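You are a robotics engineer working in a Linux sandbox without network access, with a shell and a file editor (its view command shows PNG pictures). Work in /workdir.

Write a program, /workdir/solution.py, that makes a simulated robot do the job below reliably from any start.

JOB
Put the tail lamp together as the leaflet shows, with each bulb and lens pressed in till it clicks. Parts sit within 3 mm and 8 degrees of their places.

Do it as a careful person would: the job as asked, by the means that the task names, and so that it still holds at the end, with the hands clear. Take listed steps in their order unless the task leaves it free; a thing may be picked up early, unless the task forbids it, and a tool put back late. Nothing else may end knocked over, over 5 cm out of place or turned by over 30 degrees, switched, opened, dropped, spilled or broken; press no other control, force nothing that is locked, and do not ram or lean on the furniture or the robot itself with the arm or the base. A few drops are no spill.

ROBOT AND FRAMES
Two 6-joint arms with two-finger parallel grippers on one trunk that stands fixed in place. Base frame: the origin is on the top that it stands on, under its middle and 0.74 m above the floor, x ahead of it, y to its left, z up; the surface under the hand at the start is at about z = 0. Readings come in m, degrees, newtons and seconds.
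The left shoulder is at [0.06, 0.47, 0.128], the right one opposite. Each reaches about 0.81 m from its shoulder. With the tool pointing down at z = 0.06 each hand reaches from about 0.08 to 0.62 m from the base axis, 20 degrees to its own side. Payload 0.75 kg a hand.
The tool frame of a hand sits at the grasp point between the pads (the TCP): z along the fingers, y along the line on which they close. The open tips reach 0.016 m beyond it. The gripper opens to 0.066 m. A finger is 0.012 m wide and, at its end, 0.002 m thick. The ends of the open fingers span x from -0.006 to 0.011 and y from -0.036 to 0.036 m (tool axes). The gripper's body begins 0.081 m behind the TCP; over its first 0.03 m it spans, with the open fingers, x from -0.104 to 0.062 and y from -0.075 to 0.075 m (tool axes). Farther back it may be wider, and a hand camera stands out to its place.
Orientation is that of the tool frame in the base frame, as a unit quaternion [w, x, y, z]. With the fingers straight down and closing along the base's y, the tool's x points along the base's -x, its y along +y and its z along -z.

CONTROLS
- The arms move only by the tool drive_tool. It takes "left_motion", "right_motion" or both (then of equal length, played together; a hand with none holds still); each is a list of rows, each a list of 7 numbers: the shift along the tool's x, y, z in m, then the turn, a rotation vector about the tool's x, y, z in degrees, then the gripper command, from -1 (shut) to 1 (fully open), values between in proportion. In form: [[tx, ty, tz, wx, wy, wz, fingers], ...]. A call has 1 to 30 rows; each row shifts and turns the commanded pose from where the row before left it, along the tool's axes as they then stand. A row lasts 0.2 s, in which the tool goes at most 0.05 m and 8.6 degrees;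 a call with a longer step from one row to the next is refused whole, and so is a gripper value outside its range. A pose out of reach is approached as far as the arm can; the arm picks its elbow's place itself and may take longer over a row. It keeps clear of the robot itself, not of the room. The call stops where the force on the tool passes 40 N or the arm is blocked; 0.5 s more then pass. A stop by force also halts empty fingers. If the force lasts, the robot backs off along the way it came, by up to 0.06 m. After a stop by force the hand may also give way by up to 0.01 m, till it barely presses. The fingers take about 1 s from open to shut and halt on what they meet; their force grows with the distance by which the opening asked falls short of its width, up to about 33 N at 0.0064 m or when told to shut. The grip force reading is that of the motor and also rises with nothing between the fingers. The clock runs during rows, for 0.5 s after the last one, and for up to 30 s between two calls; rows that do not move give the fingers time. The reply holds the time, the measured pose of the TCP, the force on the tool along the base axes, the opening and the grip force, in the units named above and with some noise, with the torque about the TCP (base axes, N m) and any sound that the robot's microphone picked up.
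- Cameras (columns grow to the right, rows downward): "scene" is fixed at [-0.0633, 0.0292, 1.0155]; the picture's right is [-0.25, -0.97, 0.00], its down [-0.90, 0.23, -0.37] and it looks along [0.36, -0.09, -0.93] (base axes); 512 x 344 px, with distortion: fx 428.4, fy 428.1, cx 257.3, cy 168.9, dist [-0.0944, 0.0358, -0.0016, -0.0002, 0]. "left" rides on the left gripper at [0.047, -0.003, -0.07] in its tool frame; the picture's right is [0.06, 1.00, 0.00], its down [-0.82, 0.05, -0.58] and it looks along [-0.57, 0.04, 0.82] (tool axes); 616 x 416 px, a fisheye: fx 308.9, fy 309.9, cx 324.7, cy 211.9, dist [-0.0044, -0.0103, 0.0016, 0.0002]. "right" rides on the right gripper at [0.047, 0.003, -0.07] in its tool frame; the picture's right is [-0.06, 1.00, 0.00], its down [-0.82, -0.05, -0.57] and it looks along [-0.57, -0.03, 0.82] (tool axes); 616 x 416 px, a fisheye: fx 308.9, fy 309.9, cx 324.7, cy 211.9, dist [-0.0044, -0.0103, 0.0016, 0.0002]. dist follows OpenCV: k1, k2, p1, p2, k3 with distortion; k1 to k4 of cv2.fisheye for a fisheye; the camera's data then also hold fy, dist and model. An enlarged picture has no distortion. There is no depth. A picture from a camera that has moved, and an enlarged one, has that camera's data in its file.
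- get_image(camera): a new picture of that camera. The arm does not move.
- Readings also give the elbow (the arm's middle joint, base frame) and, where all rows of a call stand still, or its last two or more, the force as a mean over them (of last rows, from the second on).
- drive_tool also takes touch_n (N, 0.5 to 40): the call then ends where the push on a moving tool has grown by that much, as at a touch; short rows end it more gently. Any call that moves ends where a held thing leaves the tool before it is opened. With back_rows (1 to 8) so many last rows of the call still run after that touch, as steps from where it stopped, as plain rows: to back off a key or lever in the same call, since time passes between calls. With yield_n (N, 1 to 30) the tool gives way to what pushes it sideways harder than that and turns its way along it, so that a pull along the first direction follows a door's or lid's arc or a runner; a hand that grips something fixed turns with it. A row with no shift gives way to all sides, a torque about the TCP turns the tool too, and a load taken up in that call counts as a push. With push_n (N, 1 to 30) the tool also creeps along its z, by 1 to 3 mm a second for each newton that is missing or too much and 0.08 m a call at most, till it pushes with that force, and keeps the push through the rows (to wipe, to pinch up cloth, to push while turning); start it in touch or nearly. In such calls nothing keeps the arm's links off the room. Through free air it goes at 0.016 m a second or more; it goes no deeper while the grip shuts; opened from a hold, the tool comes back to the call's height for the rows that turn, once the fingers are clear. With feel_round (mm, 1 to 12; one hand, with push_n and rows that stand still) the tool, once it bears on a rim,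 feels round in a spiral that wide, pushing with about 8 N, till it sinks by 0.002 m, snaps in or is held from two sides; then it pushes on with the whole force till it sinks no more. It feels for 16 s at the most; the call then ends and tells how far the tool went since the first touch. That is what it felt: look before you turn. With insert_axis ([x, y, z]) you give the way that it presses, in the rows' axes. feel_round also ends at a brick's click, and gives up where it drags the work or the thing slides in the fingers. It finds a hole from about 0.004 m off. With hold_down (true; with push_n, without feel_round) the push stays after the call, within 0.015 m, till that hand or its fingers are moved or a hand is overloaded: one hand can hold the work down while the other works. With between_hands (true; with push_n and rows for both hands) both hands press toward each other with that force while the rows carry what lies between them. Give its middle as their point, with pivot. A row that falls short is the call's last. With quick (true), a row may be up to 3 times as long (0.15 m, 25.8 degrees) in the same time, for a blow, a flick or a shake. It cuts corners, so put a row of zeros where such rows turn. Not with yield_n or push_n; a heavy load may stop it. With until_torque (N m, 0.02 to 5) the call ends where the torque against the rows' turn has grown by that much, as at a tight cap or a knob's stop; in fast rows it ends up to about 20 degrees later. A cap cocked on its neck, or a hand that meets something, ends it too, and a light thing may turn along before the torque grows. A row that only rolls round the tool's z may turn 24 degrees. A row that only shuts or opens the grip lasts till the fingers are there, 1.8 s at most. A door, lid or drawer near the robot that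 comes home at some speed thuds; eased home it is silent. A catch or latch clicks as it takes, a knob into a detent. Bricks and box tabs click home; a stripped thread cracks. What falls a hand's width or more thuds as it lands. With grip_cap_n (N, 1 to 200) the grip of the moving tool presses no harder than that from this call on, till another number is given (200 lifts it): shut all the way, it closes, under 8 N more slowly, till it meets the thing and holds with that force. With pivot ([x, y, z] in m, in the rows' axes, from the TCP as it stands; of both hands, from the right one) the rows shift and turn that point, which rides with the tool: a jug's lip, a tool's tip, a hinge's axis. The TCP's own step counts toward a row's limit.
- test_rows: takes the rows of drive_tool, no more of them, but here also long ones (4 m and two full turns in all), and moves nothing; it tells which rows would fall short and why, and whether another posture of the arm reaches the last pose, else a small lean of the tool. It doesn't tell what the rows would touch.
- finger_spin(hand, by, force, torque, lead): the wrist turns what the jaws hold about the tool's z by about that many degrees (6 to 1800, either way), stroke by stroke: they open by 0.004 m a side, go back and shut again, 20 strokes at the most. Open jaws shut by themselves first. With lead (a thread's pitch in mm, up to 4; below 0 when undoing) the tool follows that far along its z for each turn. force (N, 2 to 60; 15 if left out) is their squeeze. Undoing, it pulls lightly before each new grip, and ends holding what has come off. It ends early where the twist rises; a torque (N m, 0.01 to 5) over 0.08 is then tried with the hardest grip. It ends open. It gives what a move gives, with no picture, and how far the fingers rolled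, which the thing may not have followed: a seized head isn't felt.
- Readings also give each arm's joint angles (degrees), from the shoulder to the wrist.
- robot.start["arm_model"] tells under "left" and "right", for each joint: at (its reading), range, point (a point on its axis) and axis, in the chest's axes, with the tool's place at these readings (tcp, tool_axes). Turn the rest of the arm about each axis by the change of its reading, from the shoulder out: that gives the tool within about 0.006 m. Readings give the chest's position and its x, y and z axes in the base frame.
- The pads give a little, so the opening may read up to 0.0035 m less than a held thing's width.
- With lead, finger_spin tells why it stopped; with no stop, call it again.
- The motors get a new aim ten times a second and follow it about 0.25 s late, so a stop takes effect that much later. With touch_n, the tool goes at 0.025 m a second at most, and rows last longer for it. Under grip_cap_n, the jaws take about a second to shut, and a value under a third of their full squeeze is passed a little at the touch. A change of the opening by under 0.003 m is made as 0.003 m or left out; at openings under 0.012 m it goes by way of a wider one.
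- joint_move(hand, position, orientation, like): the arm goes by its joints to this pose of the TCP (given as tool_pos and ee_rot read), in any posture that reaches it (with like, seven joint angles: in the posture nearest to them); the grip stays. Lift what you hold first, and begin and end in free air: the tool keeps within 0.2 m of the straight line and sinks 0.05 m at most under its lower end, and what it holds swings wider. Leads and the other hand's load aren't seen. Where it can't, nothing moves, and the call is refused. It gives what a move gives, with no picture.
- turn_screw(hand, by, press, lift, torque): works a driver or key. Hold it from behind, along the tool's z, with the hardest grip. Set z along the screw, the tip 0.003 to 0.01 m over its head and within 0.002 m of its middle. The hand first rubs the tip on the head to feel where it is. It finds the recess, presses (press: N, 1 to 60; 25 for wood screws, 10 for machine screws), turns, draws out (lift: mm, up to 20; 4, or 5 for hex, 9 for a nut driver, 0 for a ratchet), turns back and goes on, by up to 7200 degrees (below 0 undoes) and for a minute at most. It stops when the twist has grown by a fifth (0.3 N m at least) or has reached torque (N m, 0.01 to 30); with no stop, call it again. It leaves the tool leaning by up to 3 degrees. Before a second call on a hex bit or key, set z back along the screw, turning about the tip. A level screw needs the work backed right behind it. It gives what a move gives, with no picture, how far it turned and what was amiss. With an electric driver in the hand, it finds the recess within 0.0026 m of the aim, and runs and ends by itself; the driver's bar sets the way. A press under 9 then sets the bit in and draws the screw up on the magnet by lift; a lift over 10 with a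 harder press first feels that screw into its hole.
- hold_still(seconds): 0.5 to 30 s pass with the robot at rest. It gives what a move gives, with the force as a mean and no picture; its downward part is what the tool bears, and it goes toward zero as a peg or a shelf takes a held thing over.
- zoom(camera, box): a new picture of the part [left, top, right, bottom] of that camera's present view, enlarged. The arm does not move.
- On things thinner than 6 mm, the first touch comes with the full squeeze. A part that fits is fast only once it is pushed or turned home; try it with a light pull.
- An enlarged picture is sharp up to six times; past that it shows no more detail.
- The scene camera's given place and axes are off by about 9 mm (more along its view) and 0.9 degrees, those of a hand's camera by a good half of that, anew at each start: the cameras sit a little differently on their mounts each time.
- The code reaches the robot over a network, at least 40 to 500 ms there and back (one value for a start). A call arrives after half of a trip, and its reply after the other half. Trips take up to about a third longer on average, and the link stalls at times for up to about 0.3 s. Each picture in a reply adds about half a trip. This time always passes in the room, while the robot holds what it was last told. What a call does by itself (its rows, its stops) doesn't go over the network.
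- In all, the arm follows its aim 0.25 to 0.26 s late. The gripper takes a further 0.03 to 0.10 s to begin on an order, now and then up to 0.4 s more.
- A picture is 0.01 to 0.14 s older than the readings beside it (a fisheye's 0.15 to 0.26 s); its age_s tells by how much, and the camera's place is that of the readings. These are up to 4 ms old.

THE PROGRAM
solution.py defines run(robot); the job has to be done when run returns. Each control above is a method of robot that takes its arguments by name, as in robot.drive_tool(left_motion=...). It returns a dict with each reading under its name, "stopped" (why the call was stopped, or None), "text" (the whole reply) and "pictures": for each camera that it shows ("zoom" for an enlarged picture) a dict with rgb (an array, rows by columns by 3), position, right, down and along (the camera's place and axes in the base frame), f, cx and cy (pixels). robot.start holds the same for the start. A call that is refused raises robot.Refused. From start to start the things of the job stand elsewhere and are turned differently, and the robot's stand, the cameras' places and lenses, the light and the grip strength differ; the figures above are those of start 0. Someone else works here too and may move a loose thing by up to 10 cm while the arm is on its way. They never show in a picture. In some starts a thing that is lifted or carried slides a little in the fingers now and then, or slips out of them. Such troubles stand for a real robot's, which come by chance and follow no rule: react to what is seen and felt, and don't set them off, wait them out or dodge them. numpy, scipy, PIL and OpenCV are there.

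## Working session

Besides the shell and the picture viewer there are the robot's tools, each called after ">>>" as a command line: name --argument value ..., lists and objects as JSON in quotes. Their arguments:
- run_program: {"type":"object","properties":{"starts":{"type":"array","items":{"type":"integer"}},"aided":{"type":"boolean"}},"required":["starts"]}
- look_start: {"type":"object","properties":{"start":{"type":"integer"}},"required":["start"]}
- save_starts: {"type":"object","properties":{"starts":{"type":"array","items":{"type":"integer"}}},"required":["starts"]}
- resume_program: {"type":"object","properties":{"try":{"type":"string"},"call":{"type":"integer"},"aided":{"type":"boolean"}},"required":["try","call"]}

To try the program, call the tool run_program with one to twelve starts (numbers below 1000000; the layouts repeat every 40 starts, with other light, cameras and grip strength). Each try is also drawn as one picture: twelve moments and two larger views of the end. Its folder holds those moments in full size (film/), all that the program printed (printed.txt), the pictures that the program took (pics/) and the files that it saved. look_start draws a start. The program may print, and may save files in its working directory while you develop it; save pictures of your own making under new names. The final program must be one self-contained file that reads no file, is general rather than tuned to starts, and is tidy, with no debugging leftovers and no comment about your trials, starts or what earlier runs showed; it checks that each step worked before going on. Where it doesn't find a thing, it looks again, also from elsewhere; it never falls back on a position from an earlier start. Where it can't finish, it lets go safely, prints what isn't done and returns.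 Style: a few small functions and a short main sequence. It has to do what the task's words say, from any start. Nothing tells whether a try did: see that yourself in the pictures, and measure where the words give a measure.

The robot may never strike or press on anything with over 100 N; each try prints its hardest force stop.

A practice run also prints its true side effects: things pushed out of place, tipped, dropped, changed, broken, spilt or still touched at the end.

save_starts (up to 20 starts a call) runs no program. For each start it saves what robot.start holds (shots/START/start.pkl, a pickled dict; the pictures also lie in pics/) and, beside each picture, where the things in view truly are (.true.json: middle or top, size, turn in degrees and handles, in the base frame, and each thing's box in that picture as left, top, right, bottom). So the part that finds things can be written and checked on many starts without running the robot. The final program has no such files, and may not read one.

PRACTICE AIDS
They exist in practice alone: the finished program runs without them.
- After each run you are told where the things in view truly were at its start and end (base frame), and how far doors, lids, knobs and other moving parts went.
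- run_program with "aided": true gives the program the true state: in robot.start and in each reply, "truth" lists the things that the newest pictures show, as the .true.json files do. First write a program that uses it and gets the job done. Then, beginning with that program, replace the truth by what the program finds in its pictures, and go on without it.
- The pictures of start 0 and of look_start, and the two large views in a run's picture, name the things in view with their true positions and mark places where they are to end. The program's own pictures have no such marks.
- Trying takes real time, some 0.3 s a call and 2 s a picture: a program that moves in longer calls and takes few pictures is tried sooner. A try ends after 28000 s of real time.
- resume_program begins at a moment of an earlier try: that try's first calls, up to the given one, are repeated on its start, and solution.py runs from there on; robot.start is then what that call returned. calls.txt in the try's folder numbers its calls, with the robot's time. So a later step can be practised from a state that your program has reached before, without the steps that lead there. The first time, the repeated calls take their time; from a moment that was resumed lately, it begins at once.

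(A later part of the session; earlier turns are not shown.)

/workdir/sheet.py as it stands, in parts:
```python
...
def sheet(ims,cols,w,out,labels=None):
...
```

```bash
cd /workdir && cat vis.py && cat hmodel.py && cat ba.py && cat sheet.py
```

```text
import numpy as np, cv2
from scipy.spatial import ConvexHull
from scipy.spatial.transform import Rotation
MM = 0.001

def pose(rot=np.eye(3), pos=(0, 0, 0)):
    T = np.eye(4); T[:3, :3] = rot; T[:3, 3] = pos
    return T
def turn(axis, deg): return Rotation.from_euler(axis, deg, degrees=True).as_matrix()
def apply(T, pts): return np.asarray(pts) @ T[:3, :3].T + T[:3, 3]
inv = np.linalg.inv
def twist(x): return pose(Rotation.from_rotvec(x[3:]).as_matrix(), x[:3])
def untwist(T): return np.r_[T[:3, 3], Rotation.from_matrix(T[:3, :3]).as_rotvec()]
def unit(v): return v / (np.linalg.norm(v, axis=-1, keepdims=True) + 1e-12)

# brightness and warmth (red less blue) that each material shows; None: anything
LOOK = {'table': (0, 0), 'wood': (0, 1), 'wall': (-1, -0.2), 'floor': (0.5, 0), 'socket': None, 'amber': (0, 3), 'red': (0, 3),
        'chrome': None, 'glass': None, 'hand': None}
MATS = list(LOOK)
CREASE=['socket','chrome']

class Model:
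    def __init__(self, solids, step=3):
        self.planes, self.mats, self.pairs, verts, self.frac = [], [], [], [], []
        n = 0
        for mat, pts in solids:
            pts = np.array(pts, float) * MM
            hull = ConvexHull(pts)
            self.planes.append(np.unique(hull.equations.round(6), axis=0)); self.mats.append(MATS.index(mat))
            for f, tri in enumerate(hull.simplices):
                for k, g in enumerate(hull.neighbors[f]):
                    if g > f and hull.equations[f, :3] @ hull.equations[g, :3] < 0.999:
                        a, b = np.delete(tri, k)
                        m = max(1, round(np.linalg.norm(pts[a] - pts[b]) / (step * MM * (0.5 if mat == 'socket' else 1))))
                        self.pairs += [(a + n, b + n)] * m; self.frac += list((np.arange(m) + 0.5) / m)
            verts.append(pts); n += len(pts)
        self.pairs, self.frac = np.array(self.pairs), np.array(self.frac)[:, None]
        self.verts = np.vstack(verts)
        self.pts = self.samples(self.verts); self.dirs = unit(self.verts[self.pairs[:, 1]] - self.verts[self.pairs[:, 0]])
    def samples(self, v): return v[self.pairs[:, 0]] * (1 - self.frac) + v[self.pairs[:, 1]] * self.frac
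    def cast(self, origin, rays):
        depth, mat, top = np.full(len(rays), np.inf), np.zeros(len(rays), int), np.zeros(len(rays))
        for planes, m in zip(self.planes, self.mats):
            slope = rays @ planes[:, :3].T
            t = -(planes[:, :3] @ origin + planes[:, 3]) / np.where(abs(slope) < 1e-9, 1e-9, slope)
            enter = np.where(slope < -1e-9, t, -np.inf)
            near, far = enter.max(1), np.where(slope < -1e-9, np.inf, t).min(1)
            hit = (near < far) & (far > 0) & (near < depth)
            depth[hit], mat[hit], top[hit] = near[hit], m, planes[enter[hit].argmax(1), 2]
        return depth, mat, top

class View:
    def __init__(self, pic):
        self.pic = pic
        u, _, vt = np.linalg.svd(np.array([pic['right'], pic['down'], pic['along']]).T)
        self.T = pose(u @ vt, pic['position'])
        self.rgb = np.asarray(pic['rgb'], np.float32)
        self.f = np.array([pic['f'], pic.get('fy', pic['f'])]); self.c = np.array([pic['cx'], pic['cy']]) - 0.5
        self.kind, self.dist = pic.get('model'), pic.get('dist')
        self.size = np.array(self.rgb.shape[1::-1])
    def project(self, X):
        X = np.asarray(X, float); z = np.maximum(X[..., 2:], 1e-4)
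        if self.kind == 'fisheye':
            r = np.linalg.norm(X[..., :2], axis=-1, keepdims=True) + 1e-12
            a = np.arctan2(r, X[..., 2:])
            xy = X[..., :2] / r * a * np.polyval([*self.dist[::-1], 1], a * a)
        elif self.kind == 'radial':
            k1, k2, p1, p2, k3 = self.dist
            xy = X[..., :2] / z; x, y = xy[..., 0], xy[..., 1]; r2 = np.minimum(x * x + y * y, 2)
            xy = xy * np.polyval([k3, k2, k1, 1], r2)[..., None] + np.stack([2*p1*x*y + p2*(r2 + 2*x*x), p1*(r2 + 2*y*y) + 2*p2*x*y], -1)
        else: xy = X[..., :2] / z
        return xy * self.f + self.c
    def inside(self, X, uv, margin=3):
        ok = ((uv > margin) & (uv < self.size - 1 - margin)).all(-1)
        return ok & (X[..., 2] > 0.45 * np.linalg.norm(X, axis=-1))
    def sample(self, uv, img=None):
        uv = np.asarray(uv, np.float32)
        return cv2.remap(self.rgb if img is None else img, uv[..., 0], uv[..., 1], cv2.INTER_CUBIC, borderMode=cv2.BORDER_REPLICATE)

def cast_all(bodies, rays):
    depth, mat, top = np.full(len(rays), np.inf), np.zeros(len(rays), int), np.zeros(len(rays))
    for model, T in bodies:
        d, m, t = model.cast(inv(T)[:3, 3], rays @ T[:3, :3])
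        hit = d < depth
        depth[hit], mat[hit], top[hit] = d[hit], m[hit], t[hit]
    return depth, mat, top

def outline(view, model, T, others=()):
    """Edge points that show between two materials; T: model in the camera frame."""
    X = apply(T, model.pts); uv = view.project(X)
    idx = np.flatnonzero(view.inside(X, uv)); X = X[idx]
    dist = np.linalg.norm(X, axis=1)
    side = unit(np.cross(X, model.dirs[idx] @ T[:3, :3].T)) * (dist[:, None] * 0.001)
    bodies = [(model, T), *others]
    d1, m1, t1 = cast_all(bodies, unit(X + side)); d2, m2, t2 = cast_all(bodies, unit(X - side))
    known = np.array([v is not None for v in LOOK.values()]); look = np.array([v or (0, 0) for v in LOOK.values()], float)
    creased = (m1 == m2) & (abs(t1 - t2) > 0.2) & np.isin(m1, [MATS.index(m) for m in CREASE])
    hand = MATS.index('hand')
    keep = ((m1 != m2) | creased) & (np.minimum(d1, d2) > dist - 0.0012) & (m1 != hand) & (m2 != hand)
    step = unit(look[m1] - look[m2]) * (known[m1] & known[m2])[:, None]
    along = view.project(X + model.dirs[idx] @ T[:3, :3].T * 1e-4) - uv[idx]
    normal = unit(along[:, ::-1] * [1, -1]); normal *= np.sign(((view.project(X + side) - uv[idx]) * normal).sum(1))[:, None]
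    return idx[keep], uv[idx][keep], normal[keep], step[keep], np.stack([m1, m2], 1)[keep]

GAMMA=1.5
def features(rgb, blur):
    rgb = cv2.GaussianBlur((rgb/128)**GAMMA*128, (0, 0), blur)
    grey = rgb.mean(-1)
    warm = rgb[..., 0] - rgb[..., 2]
    return np.stack([grey, 2 * warm, grey + 25], -1)

def seek(view, uv, normal, step, reach, blur):
    img = features(view.rgb, blur)
    ds = max(0.5, blur / 2); s = np.arange(-round(reach / ds) - 2, round(reach / ds) + 3) * ds
    prof = view.sample(uv[:, None] + normal[:, None] * s[:, None], img)
    grad = (prof[:, 2:, :2] - prof[:, :-2, :2]) / prof[..., 2].mean(1)[:, None, None] / (2 * ds) * np.hypot(blur, 0.8) * 2.5; s = s[1:-1]
    g = np.where(step.any(1)[:, None], (grad * step[:, None]).sum(2), np.linalg.norm(grad, axis=2))
    peak = (g[:, 1:-1] >= g[:, :-2]) & (g[:, 1:-1] > g[:, 2:])
    k = (peak * np.sqrt(np.maximum(g[:, 1:-1], 0)) * np.exp(-0.5 * (s[1:-1] / reach) ** 2)).argmax(1) + 1
    i = np.arange(len(k)); a, b, c = g[i, k - 1], g[i, k], g[i, k + 1]
    off = s[k] + ds * np.clip(0.5 * (a - c) / np.minimum(a - 2 * b + c, -1e-9), -1, 1)
    return off, np.clip(b / 0.15, 0, 1) * peak[i, k - 1] * (b > 0.03)

def shift_search(view, model, T, others, reach, rolls=(0,), blur=1.5):
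    """The small turn of the camera that lays the outline best on the picture's edges."""
    idx, uv, normal, step, _ = outline(view, model, T, others)
    if len(idx) < 10: return T, 0
    pick = np.linspace(0, len(idx) - 1, min(len(idx), 300)).astype(int)
    idx, normal, step = idx[pick], normal[pick], step[pick]
    img = features(view.rgb, blur)
    gx, gy = (cv2.Sobel(img, -1, *d, scale=blur * 2.5 / 8)[..., :2] / img[..., 2:] for d in ((1, 0), (0, 1)))
    X = apply(T, model.pts[idx]); axis = unit(X.mean(0))
    e1 = unit(np.cross(axis, [0, 1, 0])); e2 = np.cross(axis, e1)
    g = np.arange(-reach, reach + 0.1, blur * 1.2) / view.f[0]
    grid = (g[:, None, None] * e1 + g[None, :, None] * e2).reshape(-1, 3)
    best = (-1, T)
    for roll in rolls:
        R = Rotation.from_rotvec(grid).as_matrix() @ Rotation.from_rotvec(axis * np.radians(roll)).as_matrix()
        p = np.clip(view.project(np.einsum('gij,nj->gni', R, X)).round().astype(int), 0, view.size - 1)
        d = gx[p[..., 1], p[..., 0]] * normal[:, :1] + gy[p[..., 1], p[..., 0]] * normal[:, 1:]
        score = np.clip(np.where(step.any(1), (d * step).sum(2), 0.6 * np.linalg.norm(d, axis=2)), -0.1, 0.25).mean(1)
        if score.max() > best[0]: best = (score.max(), pose(R[score.argmax()]) @ T)
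    return best[1], best[0]

def fit(view, model, T, others=(), prior=None, sigma=(.02, .02, .02, .2, .2, .2), reaches=(8, 5, 3, 2, 2), px=1.0):
    prior = T if prior is None else prior; W = np.diag(1 / np.array(sigma) ** 2)
    for reach in reaches:
        reach *= px
        idx, uv, normal, step, mats = outline(view, model, T, others)
        if len(idx) < 10: return T, 0, None
        off, w = seek(view, uv, normal, step, reach, max(0.7, reach / 5))
        goal, P = uv + normal * off[:, None], model.pts[idx]
        for _ in range(4):
            res = lambda T: ((view.project(apply(T, P)) - goal) * normal).sum(1)
            r = res(T); J = np.stack([(res(T @ twist(e * 1e-6)) - r) / 1e-6 for e in np.eye(6)], 1)
            k = w / (1 + (r / (0.25 * reach)) ** 2) ** 2 / (reach * 0.6) ** 2
            H = J.T @ (J * k[:, None]) + W
            T = T @ twist(-np.linalg.solve(H, J.T @ (k * r) + W @ untwist(inv(prior) @ T)))
    r = res(T)
    return T, float(np.mean((abs(r) < 0.8 * px) * (w > 0))), dict(idx=idx, goal=goal, normal=normal, w=w, r=r, H=H, mats=mats)

def draw(view, model, T, others=(), scale=2, img=None, col=(0, 255, 0)):
    if img is None: img = cv2.resize(np.ascontiguousarray(view.pic['rgb'][..., ::-1]), None, fx=scale, fy=scale, interpolation=cv2.INTER_CUBIC)
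    idx, uv, normal, step, _ = outline(view, model, T, others)
    for p, s in zip(uv, step): cv2.circle(img, tuple((((p + .5) * scale - .5) * 8).round().astype(int)), 8, col if s.any() else (255, 0, 255), -1, cv2.LINE_AA, 3)
    return img

def box(hx, hy, z0, z1, y=0, x=0): return [(x + a * hx, y + b * hy, z) for a in (-1, 1) for b in (-1, 1) for z in (z0, z1)]
def slab(profile, lo, hi, axis): return [(u, w, z) if axis == 'x' else (w, u, z) for u, z in profile for w in (lo, hi)]
from vis import *
HP=dict(bx=49.9,by=140,bz=10,bb=0.8,ox=30.9,oy=118,top=32.4,floor=20.85,ix=26,m=54.05,s0=63.05,s1=113.1,cw=2,ch=6,sy=88.05,sx1=5.5,sy1=11,sz1=31.4,sx2=5.05,sy2=8.5,sz2=31.4,px=32,py=119.1,pz=15.6)
def housing_solids(p):
    g=type('P',(),p); T,F,c,h=g.top,g.floor,g.cw,g.ch
    S=[('wood',box(g.bx,g.by,g.bb,g.bz)),('wall',box(g.px,g.py,g.pz,F-1.5)),('floor',box(g.ix,g.m,F-1,F))]
    for s in (-1,1):
        S.append(('wall',slab([(s*g.ox,F-1.6),(s*g.ox,T),(s*(g.ix+c),T),(s*g.ix,T-h),(s*g.ix,F-1.6)],-g.oy,g.oy,'x')))
        S.append(('wall',slab([(s*g.oy,F-1.6),(s*g.oy,T),(s*(g.s1+c),T),(s*g.s1,T-h),(s*g.s1,F-1.6)],-g.ox,g.ox,'y')))
        S.append(('wall',slab([(s*g.s0,F-1.6),(s*g.s0,T-h),(s*(g.s0-c),T),(s*(g.m+c),T),(s*g.m,T-h),(s*g.m,F-1.6)],-g.ox+1,g.ox-1,'y')))
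        S.append(('floor',box(g.ix,(g.s1-g.s0)/2,F-1,F,s*(g.s1+g.s0)/2)))
        S.append(('socket',box(g.sx2,g.sy2,F,g.sz2,s*g.sy)))
    S.append(('socket',box(g.sx1,g.sy1,F,g.sz1)))
    return S
def hand_model(gap=66):
    S=[]
    for s in (-1,1):
        y=gap/2
        S.append(('hand',[(x,s*(y+d),19) for x in (-9,9) for d in (-2.5,6)]+[(x,s*(y+d),-60) for x in (-32,32) for d in (-2.5,45)]))
    return Model(S,step=100)
CAM={'left':pose(np.array([[.06,1,0],[-.82,.05,-.58],[-.57,.04,.82]]).T,(.047,-.003,-.07))}
def R_of(q): return Rotation.from_quat([q[1],q[2],q[3],q[0]]).as_matrix()
def tool(r,h): return pose(R_of(r[h+'_ee_rot']),r[h+'_tool_pos'])
from hmodel import *
def bundle(solids_fn,P,free,data,rounds,step=3,verbose=True,prior=3.0):
    """data: list of [view,T,others,px]"""
    for reach in rounds:
        M=Model(solids_fn(P),step)
        V=lambda p:np.vstack([np.array(s[1],float) for s in solids_fn(p)])*MM
        dP=[(M.samples(V({**P,k:P[k]+.01}))-M.pts)/.01 for k in free]
        A=np.eye(len(free))/prior**2;b=np.zeros(len(free));qs=[];rs=[]
        for d in data:
            v,T,oth,px=d[:4]
            kw=d[4] if len(d)>4 else {}
            T,q,I=fit(v,M,T,oth,reaches=(reach,reach),px=px,**kw); d[1]=T; qs.append(q)
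            if I is None: continue
            idx=I['idx']; res=lambda T,Pts:((v.project(apply(T,Pts))-I['goal'])*I['normal']).sum(1)
            r=res(T,M.pts[idx]); J=np.stack([(res(T@twist(e*1e-6),M.pts[idx])-r)/1e-6 for e in np.eye(6)],1)
            K=np.stack([(res(T,M.pts[idx]+x[idx]*.01)-r)/.01 for x in dP],1)
            k=I['w']/(1+(r/(0.3*reach*px))**2)**2/px**2
            Hjj=J.T@(J*k[:,None])+np.diag(1/np.array(kw.get('sigma',[1.]*6))**2);Hjk=J.T@(K*k[:,None])
            A+=K.T@(K*k[:,None])-Hjk.T@np.linalg.solve(Hjj,Hjk); b+=K.T@(k*r)-Hjk.T@np.linalg.solve(Hjj,J.T@(k*r)); rs.append(np.median(abs(r[I['w']>0]))/px)
        dx=-np.linalg.solve(A,b)*1.3
        for k,x in zip(free,dx): P[k]=float(P[k]+x)
        if verbose: print(reach,round(np.mean(qs),3),round(np.median(rs),3),' '.join(f'{k}={P[k]:.2f}' for k in free),flush=True)
    print('sd',' '.join(f'{k}={s:.2f}' for k,s in zip(free,np.sqrt(np.diag(np.linalg.inv(A))))))
    return P
import cv2,numpy as np,sys
def sheet(ims,cols,w,out,labels=None):
    h=int(w*ims[0].shape[0]/ims[0].shape[1])
    o=[]
    for i,im in enumerate(ims):
        s=min(w/im.shape[1],h/im.shape[0])
        a=cv2.resize(im,None,fx=s,fy=s,interpolation=cv2.INTER_AREA if s<1 else cv2.INTER_CUBIC)
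        b=np.zeros((h,w,3),np.uint8); b[:min(h,a.shape[0]),:min(w,a.shape[1])]=a[:h,:w]
        if labels: cv2.putText(b,str(labels[i]),(3,14),0,0.5,(0,255,255),1)
        o.append(b)
    while len(o)%cols: o.append(np.zeros_like(o[0]))
    cv2.imwrite(out,np.vstack([np.hstack(o[i:i+cols]) for i in range(0,len(o),cols)]))
if __name__=='__main__':
    fs=sys.argv[4:]
    sheet([cv2.imread(f) for f in fs],int(sys.argv[1]),int(sys.argv[2]),sys.argv[3],[f.split('/')[-1][:-4] for f in fs])
```

```bash
cd /workdir && diff devlib.py solution.py; cat t7.py
```

```text
97a98,122
> def run(robot):
>     b=JBot(robot); rec=[]
>     Q={'left':ik('left',[.25,.15,.12],Rz(-90)@Ry(-30)@DOWN),'right':ik('right',[.28,-.12,.12],DOWN)}
>     for h in Q: b.jgo(h,Q[h]+[0,0,-3,0,0,0]); 
>     for h in Q: b.r=jm(robot,h,*fk(h,Q[h])); b.qc[h]=Q[h]
>     for s in list(range(0,-9,-1))+list(range(-8,9))+list(range(8,-9,-1)):
>         m={h+'_motion':[[float(x) for x in w] for w in b.jrows(h,[Q[h]+s*.15])] for h in Q}
>         b.r=robot.drive_tool(**m)
>         rec.append({h:(b.qc[h].copy(),qfine(b.r,h),tau(b.r,h)) for h in Q})
>     pickle.dump(rec,open('rec.pkl','wb'))
>     RA=Rz(90)@Ry(52)@DOWN; RB=Rz(90)@Ry(52-120)@DOWN; P=np.array([.24,.06,.14])
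>     b.jgo('right',ik('right',P-RB[:,2]*.10,RB))
>     b.jgo('left',ik('left',P,RA),rest=2)
>     for g in (1,0.3,-.4,-.9):
>         b.grip('left',g); print(g,b.r['left_finger_gap'],b.r['left_finger_force']); b.hold(); b.snap('left','f'); b.snap('left','fz',[195,90,455,350])
>     b.snap('right','o',[120,10,520,410])
>     b.grip('right',0)
>     for d in (.06,.04,.03,.02,.015,.01,.005,0):
>         T=P+RA[:,2]*.008+RA[:,0]*.018-RB[:,2]*(.006+d)
>         rows=b.jrows('right',[b.qc['right']*.5+.5*ik('right',T,RB),ik('right',T,RB)])
>         print(robot.test_rows(right_motion=rows)['text'][:200].replace('\n',' '))
>         b.drive('right',rows); print(d,b.r['stopped'],(b.pose('right')[0]-T)*1000,b.r['right_force'])
>     b.snap('right','o'); b.snap('left','o'); b.snap('scene','s')
>     print(b.r['text'])
>     dump()
from hmodel import *
import pickle,devlib as D
from scipy.optimize import least_squares
np.set_printoptions(precision=2,suppress=True,linewidth=170)
res=pickle.load(open('cal2.pkl','rb'))
S=np.array([1e3,1e3,1e3,57.3,57.3,57.3])
def grav(h,q):
    # unit-ish gravity torques: point masses at elbow, wrist and hand
    P,R,J=D.fk(h,q,True); W=P-R@[0,0,.2]; C=P+R@[-.012,0,-.11]
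    m=-D.SIDE[h]; Sx=np.array([0.06,0.47*D.SIDE[h],0.128]); E=Sx+D.Rz(m*q[0])@D.Ry(q[1])@[.06,0,.3]
    ax=J[3:].T; pts=[Sx,Sx,E,W,W,W]; t=np.zeros(6)
    for mass,c,n in((0.8,(Sx+E)/2,2),(0.9,(E+W)/2,3),(0.9,C,6)):
        for i in range(n): t[i]+=ax[i]@np.cross(c-pts[i],[0,0,-9.81*mass])
    return t
for mode in ('off','off+g','off+g+b','off+g+b+d'):
  print(mode)
  for s in (0,40,80):
    R=[r for r in res if r['s']==s and r['q']>0.6]
    prev={}
    for r in R:
        h=r['h']; r['tool']=tool(r['r'],h); r['qq']=D.ik(h,r['tool'][:3,3],r['tool'][:3,:3]); r['mount']=inv(r['tool'])@r['cam']; r['g']=grav(h,r['qq'])
        r['dir']=np.sign(r['qq']-prev.get(h,r['qq'])); prev[h]=r['qq']
    def f(x,raw=False):
        TH=pose(turn('z',-1+x[2]),(.318+x[0]/1e3,.034+x[1]/1e3,x[3]/1e3)); o=[]
        for r in R:
            y=x[5:35] if r['h']=='left' else x[35:65]
            q=r['qq']+y[:6]+('g' in mode)*y[12:18]*r['g']+('b' in mode)*y[18:24]*np.tanh(r['g']/.03)+('d' in mode)*y[24:30]*r['dir']
            P,Rr=D.fk(r['h'],q); C=pose(Rr,P)@twist(y[6:12]/S)@r['mount']
            T=r['T'].copy(); T[:3,3]*=1+x[4]/100
            e=untwist(inv(TH)@C@T@pose(pos=(0,0,.02)))*S-[0,0,20,0,0,0]
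            o.append(e if raw else e/[.5,.5,.5,.2,.2,.2])
        if raw: return np.array(o)
        pr=np.r_[50,50,10,2,1,np.tile(np.r_[[2]*6,4,4,4,.5,.5,.5,[3]*6,[1.5]*12],2)]
        return np.r_[np.ravel(o),x/pr]
    x=least_squares(f,np.zeros(65),loss='soft_l1').x; e=f(x,True)
    print(s,'rms',np.sqrt((e**2).mean(0)),'H',x[:5])
    if mode!='off':
      for y in (x[5:35],x[35:]): print('   ',y[:6],y[6:12],y[12:18],y[18:24] if 'b' in mode else '',y[24:] if 'd' in mode else '')
```

```bash
cd /workdir && cat > t9.py <<'E'
import pickle,numpy as np
np.set_printoptions(precision=2,suppress=True,linewidth=200)
for s in (0,5):
  rec=pickle.load(open(f'runs/008_start{s}/rec.pkl','rb'))
  for h in ('left','right'):
    Q=rec[0][h][0]
    print(s,h,Q)
    for r in rec[::1]:
        c,q,t=r[h]; print(f'{c[0]-Q[0]:5.2f}',q-Q,'err',q-c,'tau',t)
    break
E
python3 t9.py; cat runs/008_start0/printed.txt
```

```text
0 left [ 49.2   -6.54 124.34  28.99  42.37 -59.04]
 0.00 [-0.14  0.25  0.12 -0.29  0.14  0.28] err [-0.14  0.25  0.12 -0.29  0.14  0.28] tau [-0.19 -0.95 -0.82  0.17 -0.09  0.05]
-0.15 [-0.12  0.26  0.13 -0.33 -0.13  0.15] err [ 0.03  0.41  0.28 -0.18  0.02  0.3 ] tau [ 0.27 -0.86 -0.98  0.47 -0.06  0.18]
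-0.30 [-0.1   0.27  0.15 -0.49 -0.18  0.15] err [ 0.2   0.57  0.45 -0.19  0.12  0.45] tau [ 0.11 -0.2  -0.23  0.26  0.07  0.15]
-0.45 [-0.11  0.3   0.14 -0.84 -0.17 -0.04] err [ 0.34  0.75  0.59 -0.39  0.28  0.41] tau [0.69 0.34 1.2  0.06 0.71 0.05]
-0.60 [-0.22  0.26  0.13 -0.8  -0.26 -0.26] err [ 0.38  0.86  0.73 -0.2   0.34  0.34] tau [ 0.37  1.51  1.86 -0.1   0.57  0.05]
-0.75 [-0.35  0.29  0.01 -1.1  -0.44 -0.27] err [ 0.4   1.04  0.76 -0.35  0.31  0.48] tau [ 0.48  1.32  2.06 -0.02  0.84  0.12]
-0.90 [-0.68  0.3  -0.04 -0.84 -0.68 -0.75] err [0.22 1.2  0.86 0.06 0.22 0.15] tau [ 0.3   1.61  1.92 -0.1   0.57  0.08]
-1.05 [-0.72  0.18 -0.38 -1.2  -0.85 -0.77] err [ 0.33  1.23  0.67 -0.15  0.2   0.28] tau [-0.21  1.22  0.17 -0.12 -0.26  0.01]
-1.20 [-0.73  0.1  -0.38 -1.19 -1.08 -0.94] err [0.47 1.3  0.82 0.01 0.12 0.26] tau [0.44 1.82 2.04 0.04 0.6  0.16]
-1.20 [-0.75  0.09 -0.42 -1.2  -1.07 -0.94] err [0.45 1.29 0.78 0.   0.13 0.26] tau [0.19 1.54 1.37 0.09 0.27 0.2 ]
-1.05 [-0.77  0.03 -0.4  -1.36 -1.28 -0.74] err [ 0.28  1.08  0.65 -0.31 -0.23  0.31] tau [-0.43  1.1  -0.21 -0.16 -0.49 -0.07]
-0.90 [-0.76  0.02 -0.4  -1.13 -1.25 -0.84] err [ 0.14  0.92  0.5  -0.23 -0.35  0.06] tau [-0.01 -0.13 -1.68  0.19 -0.76 -0.02]
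-0.75 [-0.78 -0.01 -0.39 -1.19 -1.03 -0.67] err [-0.03  0.74  0.36 -0.44 -0.28  0.08] tau [-0.99 -0.2  -1.38 -0.1  -0.83 -0.02]
-0.60 [-0.75 -0.   -0.38 -1.07 -0.61 -0.64] err [-0.15  0.6   0.22 -0.47 -0.01 -0.04] tau [-0.11 -0.67 -0.94  0.11 -0.32 -0.05]
-0.45 [-0.72 -0.   -0.35 -1.03 -0.46 -0.55] err [-0.27  0.45  0.1  -0.58 -0.01 -0.1 ] tau [-0.83 -1.25 -1.55 -0.25 -0.55 -0.2 ]
-0.30 [-0.68  0.08 -0.27 -0.75 -0.04 -0.5 ] err [-0.38  0.38  0.03 -0.45  0.26 -0.2 ] tau [-0.49 -1.35 -1.45 -0.15 -0.51 -0.17]
-0.15 [-0.39  0.17 -0.11 -0.7  -0.25 -0.39] err [-0.24  0.32  0.04 -0.55 -0.1  -0.24] tau [-0.17 -1.25 -1.31 -0.1  -0.3  -0.22]
 0.00 [-0.31  0.35  0.1  -0.35  0.05 -0.34] err [-0.31  0.35  0.1  -0.35  0.05 -0.34] tau [-0.77 -0.77 -1.29 -0.25 -0.57 -0.17]
 0.15 [-0.08  0.53  0.2  -0.14  0.34 -0.18] err [-0.23  0.38  0.05 -0.29  0.19 -0.33] tau [-0.2  -0.88 -0.23 -0.23  0.08 -0.16]
 0.30 [0.24 0.58 0.52 0.08 0.51 0.02] err [-0.06  0.28  0.22 -0.22  0.21 -0.28] tau [-0.14 -0.65 -0.13 -0.2   0.08 -0.15]
 0.45 [0.3  0.7  0.59 0.33 0.42 0.48] err [-0.15  0.25  0.14 -0.12 -0.03  0.03] tau [-0.07 -1.38 -1.1   0.15 -0.16  0.02]
 0.60 [0.63 0.82 0.63 0.01 0.43 1.08] err [ 0.03  0.22  0.03 -0.59 -0.17  0.48] tau [-0.63 -1.13 -1.2  -0.03 -0.3  -0.05]
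 0.75 [0.62 0.99 0.93 0.69 0.47 0.75] err [-0.13  0.24  0.18 -0.06 -0.28  0.  ] tau [-0.3  -1.46 -1.8   0.19 -0.51  0.02]
 0.90 [0.69 1.24 0.99 0.35 0.92 1.26] err [-0.21  0.34  0.09 -0.55  0.02  0.36] tau [-0.1  -0.9  -0.66 -0.1  -0.14 -0.15]
 1.05 [0.72 1.27 1.16 0.71 0.94 1.14] err [-0.33  0.22  0.11 -0.34 -0.11  0.09] tau [-0.31 -1.35 -1.66  0.18 -0.5   0.03]
 1.20 [0.78 1.53 1.23 1.26 1.33 0.88] err [-0.42  0.33  0.03  0.06  0.13 -0.32] tau [-0.54 -1.35 -1.5   0.11 -0.46  0.06]
 1.20 [0.78 1.53 1.28 1.32 1.39 0.86] err [-0.42  0.33  0.08  0.12  0.19 -0.34] tau [-0.42 -1.07 -1.32  0.14 -0.45  0.05]
 1.05 [0.82 1.54 1.3  1.23 1.01 0.83] err [-0.23  0.49  0.25  0.18 -0.04 -0.22] tau [-0.58 -0.68 -1.43  0.19 -0.54  0.09]
 0.90 [0.82 1.55 1.31 1.01 1.04 0.86] err [-0.08  0.65  0.41  0.11  0.14 -0.04] tau [-0.12 -0.12 -0.51  0.19 -0.16  0.08]
 0.75 [0.82 1.54 1.3  0.76 0.92 0.48] err [ 0.07  0.79  0.55  0.01  0.17 -0.27] tau [ 0.09  0.26 -0.93  0.2  -0.49  0.05]
 0.60 [0.8  1.53 1.32 0.72 0.71 0.46] err [ 0.2   0.93  0.72  0.12  0.11 -0.14] tau [ 0.11  1.12  0.97 -0.12  0.22 -0.01]
 0.45 [0.79 1.48 1.3  0.43 0.32 0.43] err [ 0.34  1.03  0.85 -0.02 -0.13 -0.02] tau [ 0.22  0.99 -0.26  0.16 -0.38  0.03]
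 0.30 [ 0.78  1.31  1.26 -0.16  0.26  0.78] err [ 0.48  1.01  0.96 -0.46 -0.04  0.48] tau [-0.07  1.64  1.18 -0.2   0.1  -0.  ]
 0.15 [0.55 1.3  1.18 0.02 0.25 0.15] err [ 0.4   1.15  1.03 -0.13  0.1  -0.  ] tau [ 0.65  1.99  1.84 -0.15  0.3   0.01]
 0.00 [ 0.22  1.23  0.91  0.07  0.16 -0.12] err [ 0.22  1.23  0.91  0.07  0.16 -0.12] tau [ 0.52  1.32  1.53 -0.12  0.36  0.01]
-0.15 [ 0.22  0.91  0.81  0.06 -0.43 -0.14] err [ 0.37  1.06  0.96  0.21 -0.28  0.01] tau [0.31 1.36 0.83 0.12 0.05 0.12]
-0.30 [ 0.02  0.92  0.62 -0.12 -0.13 -0.41] err [ 0.32  1.22  0.92  0.18  0.17 -0.11] tau [ 0.01  1.65  1.68 -0.05  0.31  0.17]
-0.45 [ 0.    0.62  0.55 -0.5  -0.79 -0.38] err [ 0.45  1.07  1.   -0.05 -0.34  0.07] tau [ 0.45  1.11  0.15  0.12 -0.16  0.02]
-0.60 [ 0.01  0.62  0.29 -1.05 -0.73 -0.14] err [ 0.61  1.22  0.89 -0.45 -0.13  0.46] tau [ 0.15  2.1   1.96 -0.31  0.44 -0.06]
-0.75 [-0.39  0.59  0.09 -0.92 -0.77 -0.45] err [ 0.36  1.34  0.84 -0.17 -0.02  0.3 ] tau [0.58 1.35 0.92 0.04 0.2  0.03]
-0.90 [-0.84  0.29 -0.19 -1.13 -0.49 -0.85] err [ 0.06  1.19  0.71 -0.23  0.41  0.05] tau [ 0.    1.91  1.89 -0.25  0.39  0.  ]
-1.05 [-0.81  0.23 -0.36 -1.11 -0.69 -1.07] err [ 0.24  1.28  0.69 -0.06  0.36 -0.02] tau [ 0.36  1.6   1.52 -0.12  0.24  0.04]
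-1.20 [-0.84 -0.07 -0.44 -1.23 -1.23 -1.02] err [ 0.36  1.13  0.76 -0.03 -0.03  0.18] tau [ 0.48  1.28  0.26  0.1  -0.1   0.04]
5 left [ 49.2   -6.54 124.34  28.99  42.37 -59.04]
 0.00 [ 0.14  0.68  0.28  0.03  0.08 -0.05] err [ 0.14  0.68  0.28  0.03  0.08 -0.05] tau [-0.07 -0.72 -2.25  0.39 -0.86  0.07]
-0.15 [ 0.06  0.67  0.29  0.07  0.1  -0.34] err [ 0.21  0.82  0.44  0.22  0.25 -0.19] tau [ 0.1   0.27 -1.29  0.38 -0.69  0.11]
-0.30 [-0.05  0.66  0.3  -0.16 -0.31 -0.4 ] err [ 0.25  0.96  0.6   0.14 -0.01 -0.1 ] tau [-0.11  0.91 -0.57  0.07 -0.55 -0.01]
-0.45 [-0.14  0.55  0.3  -0.56 -0.47 -0.42] err [ 0.31  1.    0.75 -0.11 -0.02  0.03] tau [-0.23  1.19 -0.19 -0.05 -0.48 -0.03]
-0.60 [-0.16  0.61  0.18 -1.17 -0.36 -0.18] err [ 0.44  1.21  0.78 -0.57  0.24  0.42] tau [ 0.44  2.2   1.95 -0.22  0.45 -0.03]
-0.75 [-0.29  0.32  0.2  -1.07 -0.66 -0.16] err [ 0.46  1.07  0.95 -0.32  0.09  0.59] tau [0.68 1.56 1.1  0.13 0.24 0.09]
-0.90 [-0.62  0.34  0.02 -0.9  -0.68 -0.85] err [0.28 1.24 0.92 0.   0.22 0.05] tau [ 0.63  1.66  1.53 -0.05  0.4   0.03]
-1.05 [-0.71  0.26 -0.34 -1.68 -0.63 -0.57] err [ 0.34  1.31  0.71 -0.63  0.42  0.48] tau [-0.09  2.04  1.62 -0.32  0.24 -0.06]
-1.20 [-0.71  0.08 -0.42 -1.74 -0.88 -0.52] err [ 0.49  1.28  0.78 -0.54  0.32  0.68] tau [ 0.46  2.12  2.28 -0.17  0.63  0.01]
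-1.20 [-0.74  0.08 -0.47 -1.76 -0.88 -0.53] err [ 0.46  1.28  0.73 -0.56  0.32  0.67] tau [0.66 1.97 1.52 0.01 0.26 0.03]
-1.05 [-0.74  0.03 -0.5  -1.57 -0.87 -0.54] err [ 0.31  1.08  0.55 -0.52  0.18  0.51] tau [0.87 1.33 1.56 0.   0.46 0.02]
-0.90 [-0.76  0.03 -0.5  -1.24 -1.07 -0.73] err [ 0.14  0.93  0.4  -0.34 -0.17  0.17] tau [-0.29  0.22 -1.25  0.13 -0.84  0.05]
-0.75 [-0.73  0.02 -0.48 -0.6  -0.86 -1.24] err [ 0.02  0.77  0.27  0.15 -0.11 -0.49] tau [ 0.07 -0.57 -1.72  0.28 -0.61  0.03]
-0.60 [-0.76  0.04 -0.28 -0.61 -0.97 -0.97] err [-0.16  0.64  0.32 -0.01 -0.37 -0.37] tau [-0.86 -0.88 -1.84 -0.07 -0.78 -0.09]
-0.45 [-0.75  0.01 -0.23 -0.61 -0.49 -0.83] err [-0.3   0.46  0.22 -0.16 -0.04 -0.38] tau [-0.59 -1.06 -1.68 -0.18 -0.57 -0.22]
-0.30 [-0.5  -0.02 -0.07 -0.55 -0.46 -0.75] err [-0.2   0.28  0.23 -0.25 -0.16 -0.45] tau [-0.58 -1.23 -1.51 -0.17 -0.43 -0.18]
-0.15 [-0.49  0.13 -0.06 -0.38  0.12 -0.66] err [-0.34  0.28  0.09 -0.23  0.27 -0.51] tau [-0.13 -1.19 -0.9  -0.12 -0.16 -0.18]
 0.00 [-0.17  0.24  0.2  -0.37 -0.08  0.04] err [-0.17  0.24  0.2  -0.37 -0.08  0.04] tau [-0.72 -1.61 -1.85 -0.1  -0.48 -0.16]
 0.15 [-0.18  0.39  0.41 -0.07  0.18  0.06] err [-0.33  0.24  0.26 -0.22  0.03 -0.09] tau [ 0.05 -0.99 -0.5  -0.07  0.01 -0.12]
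 0.30 [-0.06  0.51  0.44  0.02  0.23  0.04] err [-0.36  0.21  0.14 -0.28 -0.07 -0.26] tau [-0.15 -0.94 -0.98 -0.13 -0.26 -0.19]
 0.45 [0.09 0.68 0.56 0.22 0.47 0.06] err [-0.36  0.23  0.11 -0.23  0.02 -0.39] tau [-0.39 -1.45 -1.47 -0.07 -0.44 -0.16]
 0.60 [0.17 0.93 0.72 0.5  0.73 0.17] err [-0.43  0.33  0.12 -0.1   0.13 -0.43] tau [-0.46 -1.03 -0.87 -0.22 -0.29 -0.17]
 0.75 [0.5  0.92 1.17 0.73 0.56 0.14] err [-0.25  0.17  0.42 -0.02 -0.19 -0.61] tau [-0.51 -1.03 -1.6  -0.13 -0.56 -0.18]
 0.90 [0.7  1.17 1.2  0.42 1.07 0.93] err [-0.2   0.27  0.3  -0.48  0.17  0.03] tau [-0.61 -0.44  0.22 -0.33  0.15 -0.1 ]
 1.05 [0.83 1.27 1.2  0.64 1.05 0.99] err [-0.22  0.22  0.15 -0.41  0.   -0.06] tau [-0.41 -1.14 -1.13 -0.2  -0.25 -0.2 ]
 1.20 [0.87 1.43 1.22 0.89 1.33 1.07] err [-0.33  0.23  0.02 -0.31  0.13 -0.13] tau [-0.22 -1.4  -1.61 -0.07 -0.48 -0.22]
 1.20 [0.87 1.46 1.23 0.89 1.33 1.07] err [-0.33  0.26  0.03 -0.31  0.13 -0.13] tau [-0.35 -0.9  -1.16 -0.1  -0.43 -0.15]
 1.05 [0.9  1.46 1.28 0.91 1.24 1.07] err [-0.15  0.41  0.23 -0.14  0.19  0.02] tau [-0.52 -0.93 -1.14 -0.08 -0.43 -0.05]
 0.90 [0.89 1.48 1.26 0.95 1.24 1.06] err [-0.01  0.58  0.36  0.05  0.34  0.16] tau [0.56 0.02 0.76 0.09 0.46 0.06]
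 0.75 [0.89 1.48 1.27 0.94 1.07 0.99] err [0.14 0.73 0.52 0.19 0.32 0.24] tau [0.2  0.59 0.57 0.12 0.2  0.12]
 0.60 [0.9  1.51 1.26 0.84 0.85 0.87] err [0.3  0.91 0.66 0.24 0.25 0.27] tau [0.24 0.75 0.54 0.2  0.09 0.17]
 0.45 [0.83 1.48 1.16 0.63 0.82 0.77] err [0.38 1.03 0.71 0.18 0.37 0.32] tau [0.49 1.5  2.06 0.03 0.63 0.2 ]
 0.30 [ 0.81  1.5   1.01 -0.01  0.62  0.71] err [ 0.51  1.2   0.71 -0.31  0.32  0.41] tau [ 0.31  2.02  2.   -0.02  0.44  0.17]
 0.15 [0.54 1.34 1.   0.02 0.35 0.54] err [ 0.39  1.19  0.85 -0.13  0.2   0.39] tau [ 0.49  1.74  1.35 -0.05  0.25  0.05]
 0.00 [ 0.23  1.2   0.9   0.07  0.32 -0.1 ] err [ 0.23  1.2   0.9   0.07  0.32 -0.1 ] tau [0.39 1.62 0.97 0.03 0.06 0.06]
-0.15 [ 0.22  1.05  0.78 -0.6   0.04  0.04] err [ 0.37  1.2   0.93 -0.45  0.19  0.19] tau [ 0.27  1.81  1.27 -0.2   0.16 -0.09]
-0.30 [ 0.19  0.88  0.57 -0.7  -0.12  0.13] err [ 0.49  1.18  0.87 -0.4   0.18  0.43] tau [ 0.13  2.26  1.97 -0.22  0.22  0.04]
-0.45 [ 0.01  0.72  0.56 -0.7  -0.34  0.15] err [ 0.46  1.17  1.01 -0.25  0.11  0.6 ] tau [0.66 1.96 1.81 0.02 0.49 0.11]
-0.60 [-0.29  0.7   0.17 -0.67 -0.26 -0.38] err [ 0.31  1.3   0.77 -0.07  0.34  0.22] tau [ 0.38  1.8   1.73 -0.12  0.29  0.09]
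-0.75 [-0.4   0.5   0.08 -0.88 -0.57 -0.43] err [ 0.35  1.25  0.83 -0.13  0.18  0.32] tau [ 0.28  1.76  1.75 -0.01  0.46  0.14]
-0.90 [-0.45  0.29 -0.09 -0.99 -0.86 -0.46] err [ 0.45  1.19  0.81 -0.09  0.04  0.44] tau [-0.01  1.12  0.06  0.04 -0.29  0.06]
-1.05 [-0.51  0.3  -0.33 -1.45 -0.84 -0.4 ] err [ 0.54  1.35  0.72 -0.4   0.21  0.65] tau [0.74 2.07 2.24 0.06 0.57 0.15]
-1.20 [-0.78  0.23 -0.32 -1.2  -0.88 -1.18] err [0.42 1.43 0.88 0.   0.32 0.02] tau [0.68 1.58 1.16 0.05 0.31 0.04]
1 0.066 0.0
0.3 0.043 0.1
-0.4 0.02 0.0
-0.9 0.004 0.0
every row is in reach
0.06 None [ -0.6     -5.7199 -11.2829] [-4.2, -7.6, 1.4]
every row is in reach
0.04 None [-0.3    -5.8636 -9.8908] [-3.4, -7.2, 1.1]
every row is in reach
0.03 None [  1.1     -6.1354 -10.0447] [-3.4, -8.2, 2.2]
every row is in reach
0.02 None [  0.4     -7.5072 -10.4987] [-2.2, -7.7, 2.7]
every row is in reach
0.015 None [  1.2     -6.5431 -11.6256] [-3.3, -8.1, 2.0]
every row is in reach
0.01 None [  0.      -5.8791 -12.0526] [-3.4, -8.3, 1.3]
every row is in reach
0.005 None [  0.      -5.215  -11.1796] [-3.0, -8.2, 1.5]
every row is in reach
0 None [ -0.4     -5.4509 -11.1065] [-2.5, -8.3, 2.4]
time_s: 101.5
left_tool_pos: [0.2396, 0.0612, 0.1322]
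left_ee_rot: [-0.306, -0.637, 0.639, -0.303]
left_force: [0.0, 1.5, 0.0]
left_wrist_torque: [-0.03, -0.06, -0.01]
left_finger_gap: 0.004
left_finger_force: 0.0
left_joint angles: [54.5, 0.8, 0.0, 123.6, 70.2, 28.9, 88.1]
left_elbow: [0.097, 0.4179, 0.4271]
right_tool_pos: [0.2396, 0.0316, 0.1404]
right_ee_rot: [0.384, -0.587, 0.596, 0.391]
right_force: [-2.5, -8.3, 2.4]
right_wrist_torque: [0.04, 0.06, 0.08]
right_finger_gap: 0.033
right_finger_force: 0.0
right_joint angles: [60.5, 13.8, 0.0, 114.3, 111.2, 29.1, -125.9]
right_elbow: [0.124, -0.357, 0.4051]
right joints allow a turn about the tool's z of: [300.0, -50.0]
chest position: [-0.0, 0.0001, 0.1281]
chest axes: [[1.0, 0.0, 0.0], [0.0, 1.0, 0.0], [0.0, 0.0, 1.0]]
```

View /workdir/start0/pics/000_scene.png

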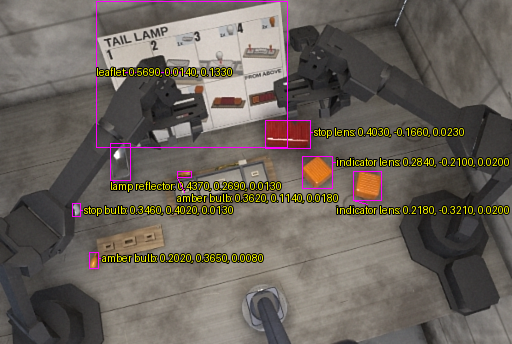

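```bash
cd /workdir && cat > t9.py <<'E'
import pickle,numpy as np,cv2
from sheet import sheet
L=pickle.load(open('runs/008_start0/log.pkl','rb'))
print([(l['tag'],l['h']) for l in L])
ims=[l['pic']['rgb'][...,::-1] for l in L]
g=lambda a:(255*(a/255.)**0.6).astype(np.uint8)
sheet([g(ims[i]) for i in (8,0,9,10,2,4)],3,616,'v/a.png')
E
python3 t9.py
```

```text
[('f', 'left'), ('fz', 'left'), ('f', 'left'), ('fz', 'left'), ('f', 'left'), ('fz', 'left'), ('f', 'left'), ('fz', 'left'), ('o', 'right'), ('o', 'right'), ('o', 'left'), ('s', 'scene')]
```

View /workdir/v/a.png

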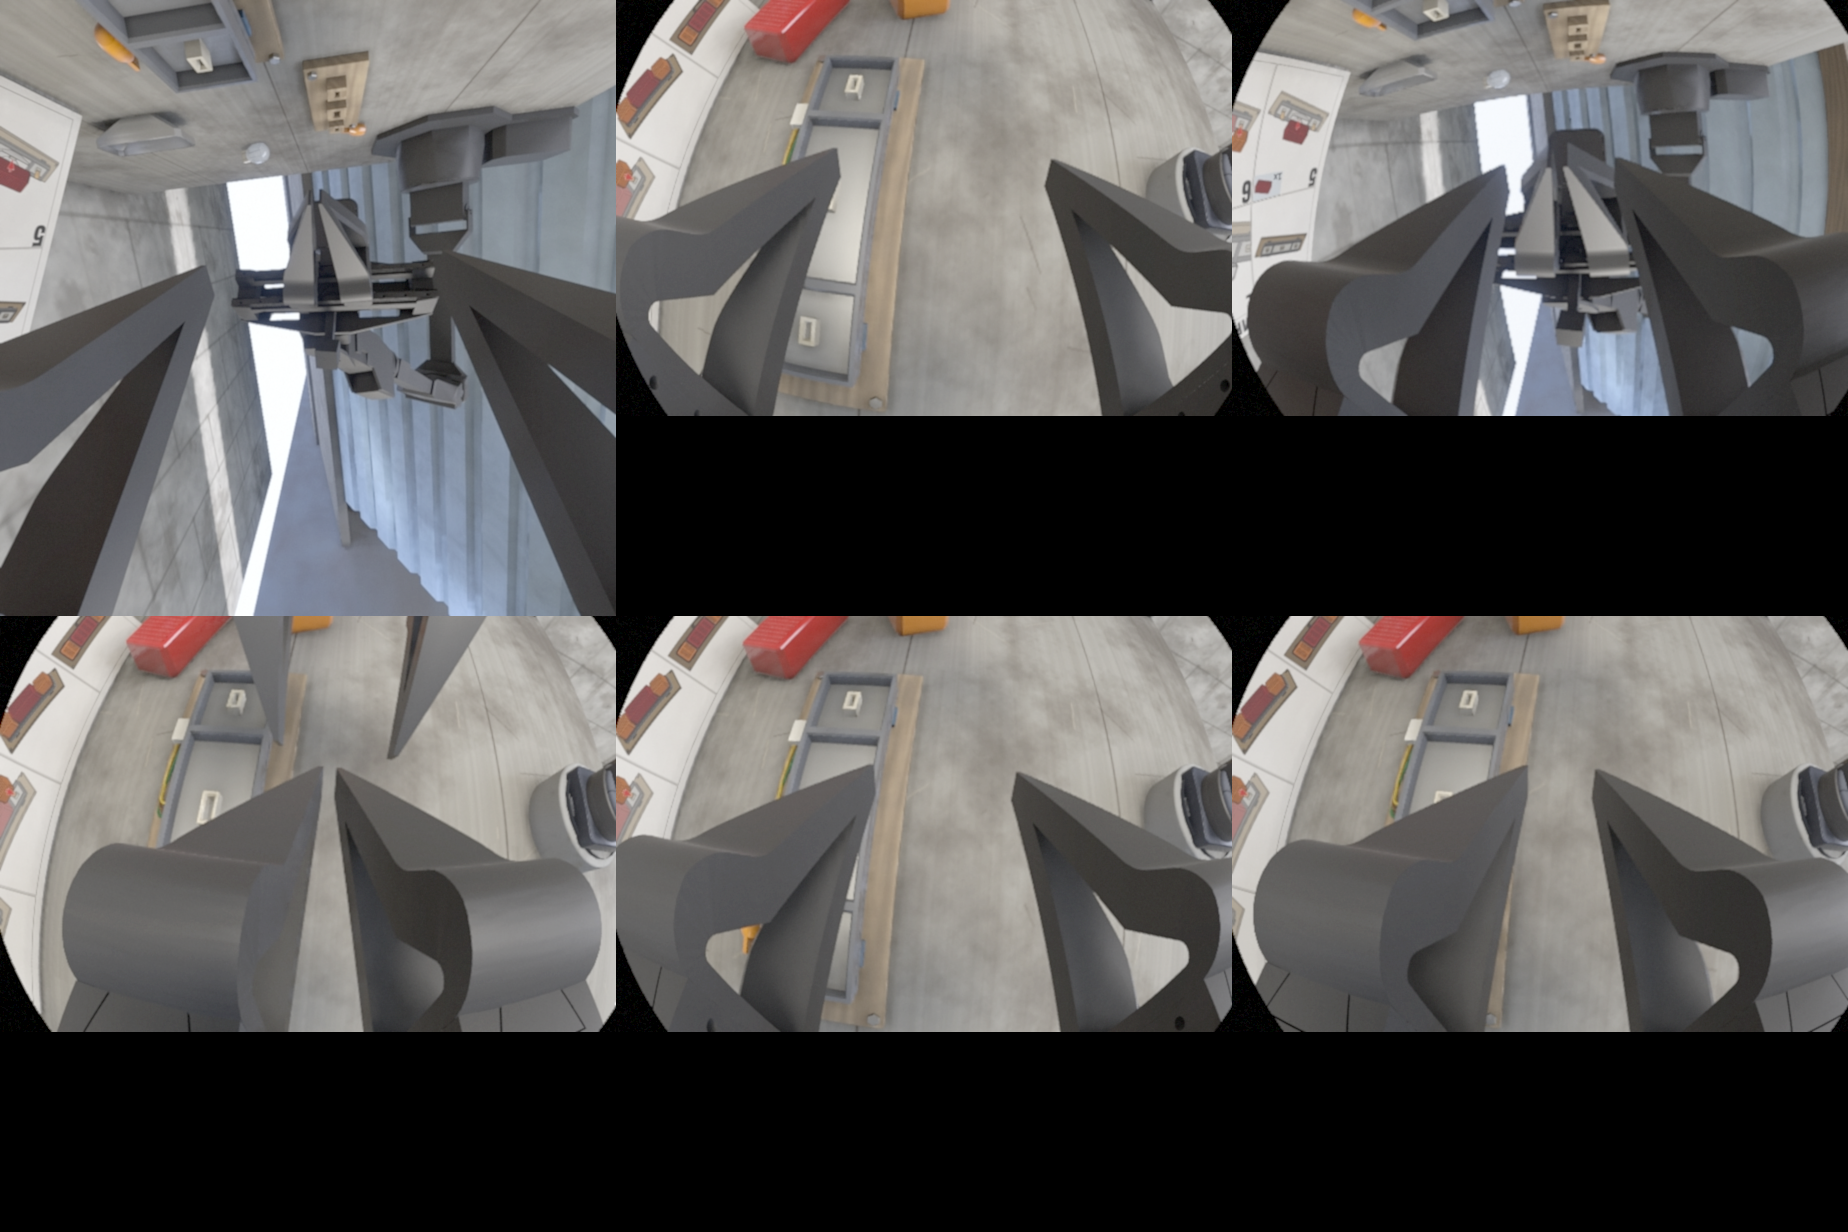

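```bash
cd /workdir && cat shots/0/pics/*scene*.true.json | head -c 2500; ls shots/0/pics; python3 - <<'E'
import pickle,cv2,numpy as np
from sheet import sheet
L=pickle.load(open('runs/005_start0/log.pkl','rb'))
print([(i,l[0],l[1],l[2]['rgb'].shape[0]) for i,l in enumerate(L)])
Z=[(i,l) for i,l in enumerate(L) if l[2]['rgb'].shape[0]==616]
sheet([l[2]['rgb'][...,::-1] for i,l in Z],6,310,'v/a.png',[f'{i} {l[0]}' for i,l in Z])
E
```

```text
{"time_s": 0.0, "things": [{"name": "lamp reflector", "centre": [0.437, 0.269, 0.013], "size": [0.096, 0.043, 0.026], "yaw": -179.0, "tilt": 0, "foot_top_z": [0.0, 0.026], "box": [110, 143, 130, 180]}, {"name": "stop bulb", "centre": [0.346, 0.402, 0.013], "size": [0.026, 0.026, 0.046], "yaw": 33.0, "tilt": 90, "foot_top_z": [0.0, 0.026], "box": [72, 203, 80, 216]}, {"name": "amber bulb", "centre": [0.362, 0.114, 0.018], "size": [0.015, 0.015, 0.038], "yaw": 89.0, "tilt": 90, "foot_top_z": [0.01, 0.025], "box": [177, 171, 191, 177]}, {"name": "amber bulb", "centre": [0.202, 0.365, 0.008], "size": [0.015, 0.015, 0.038], "yaw": -26.0, "tilt": 90, "foot_top_z": [0.0, 0.015], "box": [89, 252, 98, 268]}, {"name": "stop lens", "centre": [0.403, -0.166, 0.023], "size": [0.114, 0.058, 0.046], "yaw": 73.0, "tilt": 0, "foot_top_z": [0.0, 0.046], "box": [265, 120, 310, 148]}, {"name": "indicator lens", "centre": [0.284, -0.21, 0.02], "size": [0.056, 0.058, 0.039], "yaw": 115.0, "tilt": 0, "foot_top_z": [0.0, 0.039], "box": [302, 156, 332, 188]}, {"name": "indicator lens", "centre": [0.218, -0.321, 0.02], "size": [0.056, 0.058, 0.039], "yaw": 151.0, "tilt": 0, "foot_top_z": [0.0, 0.039], "box": [353, 171, 381, 200]}, {"name": "leaflet", "centre": [0.569, 0.014, 0.133], "size": [0.42, 0.193, 0.265], "yaw": -91.0, "tilt": 0, "foot_top_z": [0.0,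 0.265], "box": [96, 1, 287, 147]}]}000_left.json
000_left.png
000_left.true.json
000_right.json
000_right.png
000_right.true.json
000_scene.json
000_scene.png
000_scene.true.json
[(0, 'refl', 'left', 416), (1, 'reflz', 'left', 616), (2, 'refl2', 'left', 416), (3, 'refl2z', 'left', 616), (4, 'sb', 'left', 416), (5, 'sbz', 'left', 616), (6, 'sb2', 'left', 416), (7, 'sb2z', 'left', 616), (8, 'ab', 'left', 416), (9, 'abz', 'left', 616), (10, 'rack', 'left', 416), (11, 'rackz', 'left', 616), (12, 'ab2', 'left', 416), (13, 'ab2z', 'left', 616), (14, 'h1', 'left', 416), (15, 'h1z', 'left', 616), (16, 'h2', 'left', 416), (17, 'h2z', 'left', 616), (18, 'h3', 'left', 416), (19, 'h3z', 'left', 616), (20, 'h4', 'left', 416), (21, 'h4z', 'left', 616), (22, 'il', 'right', 416), (23, 'ilz', 'right', 616), (24, 'sl', 'right', 416), (25, 'slz', 'right', 616)]
```

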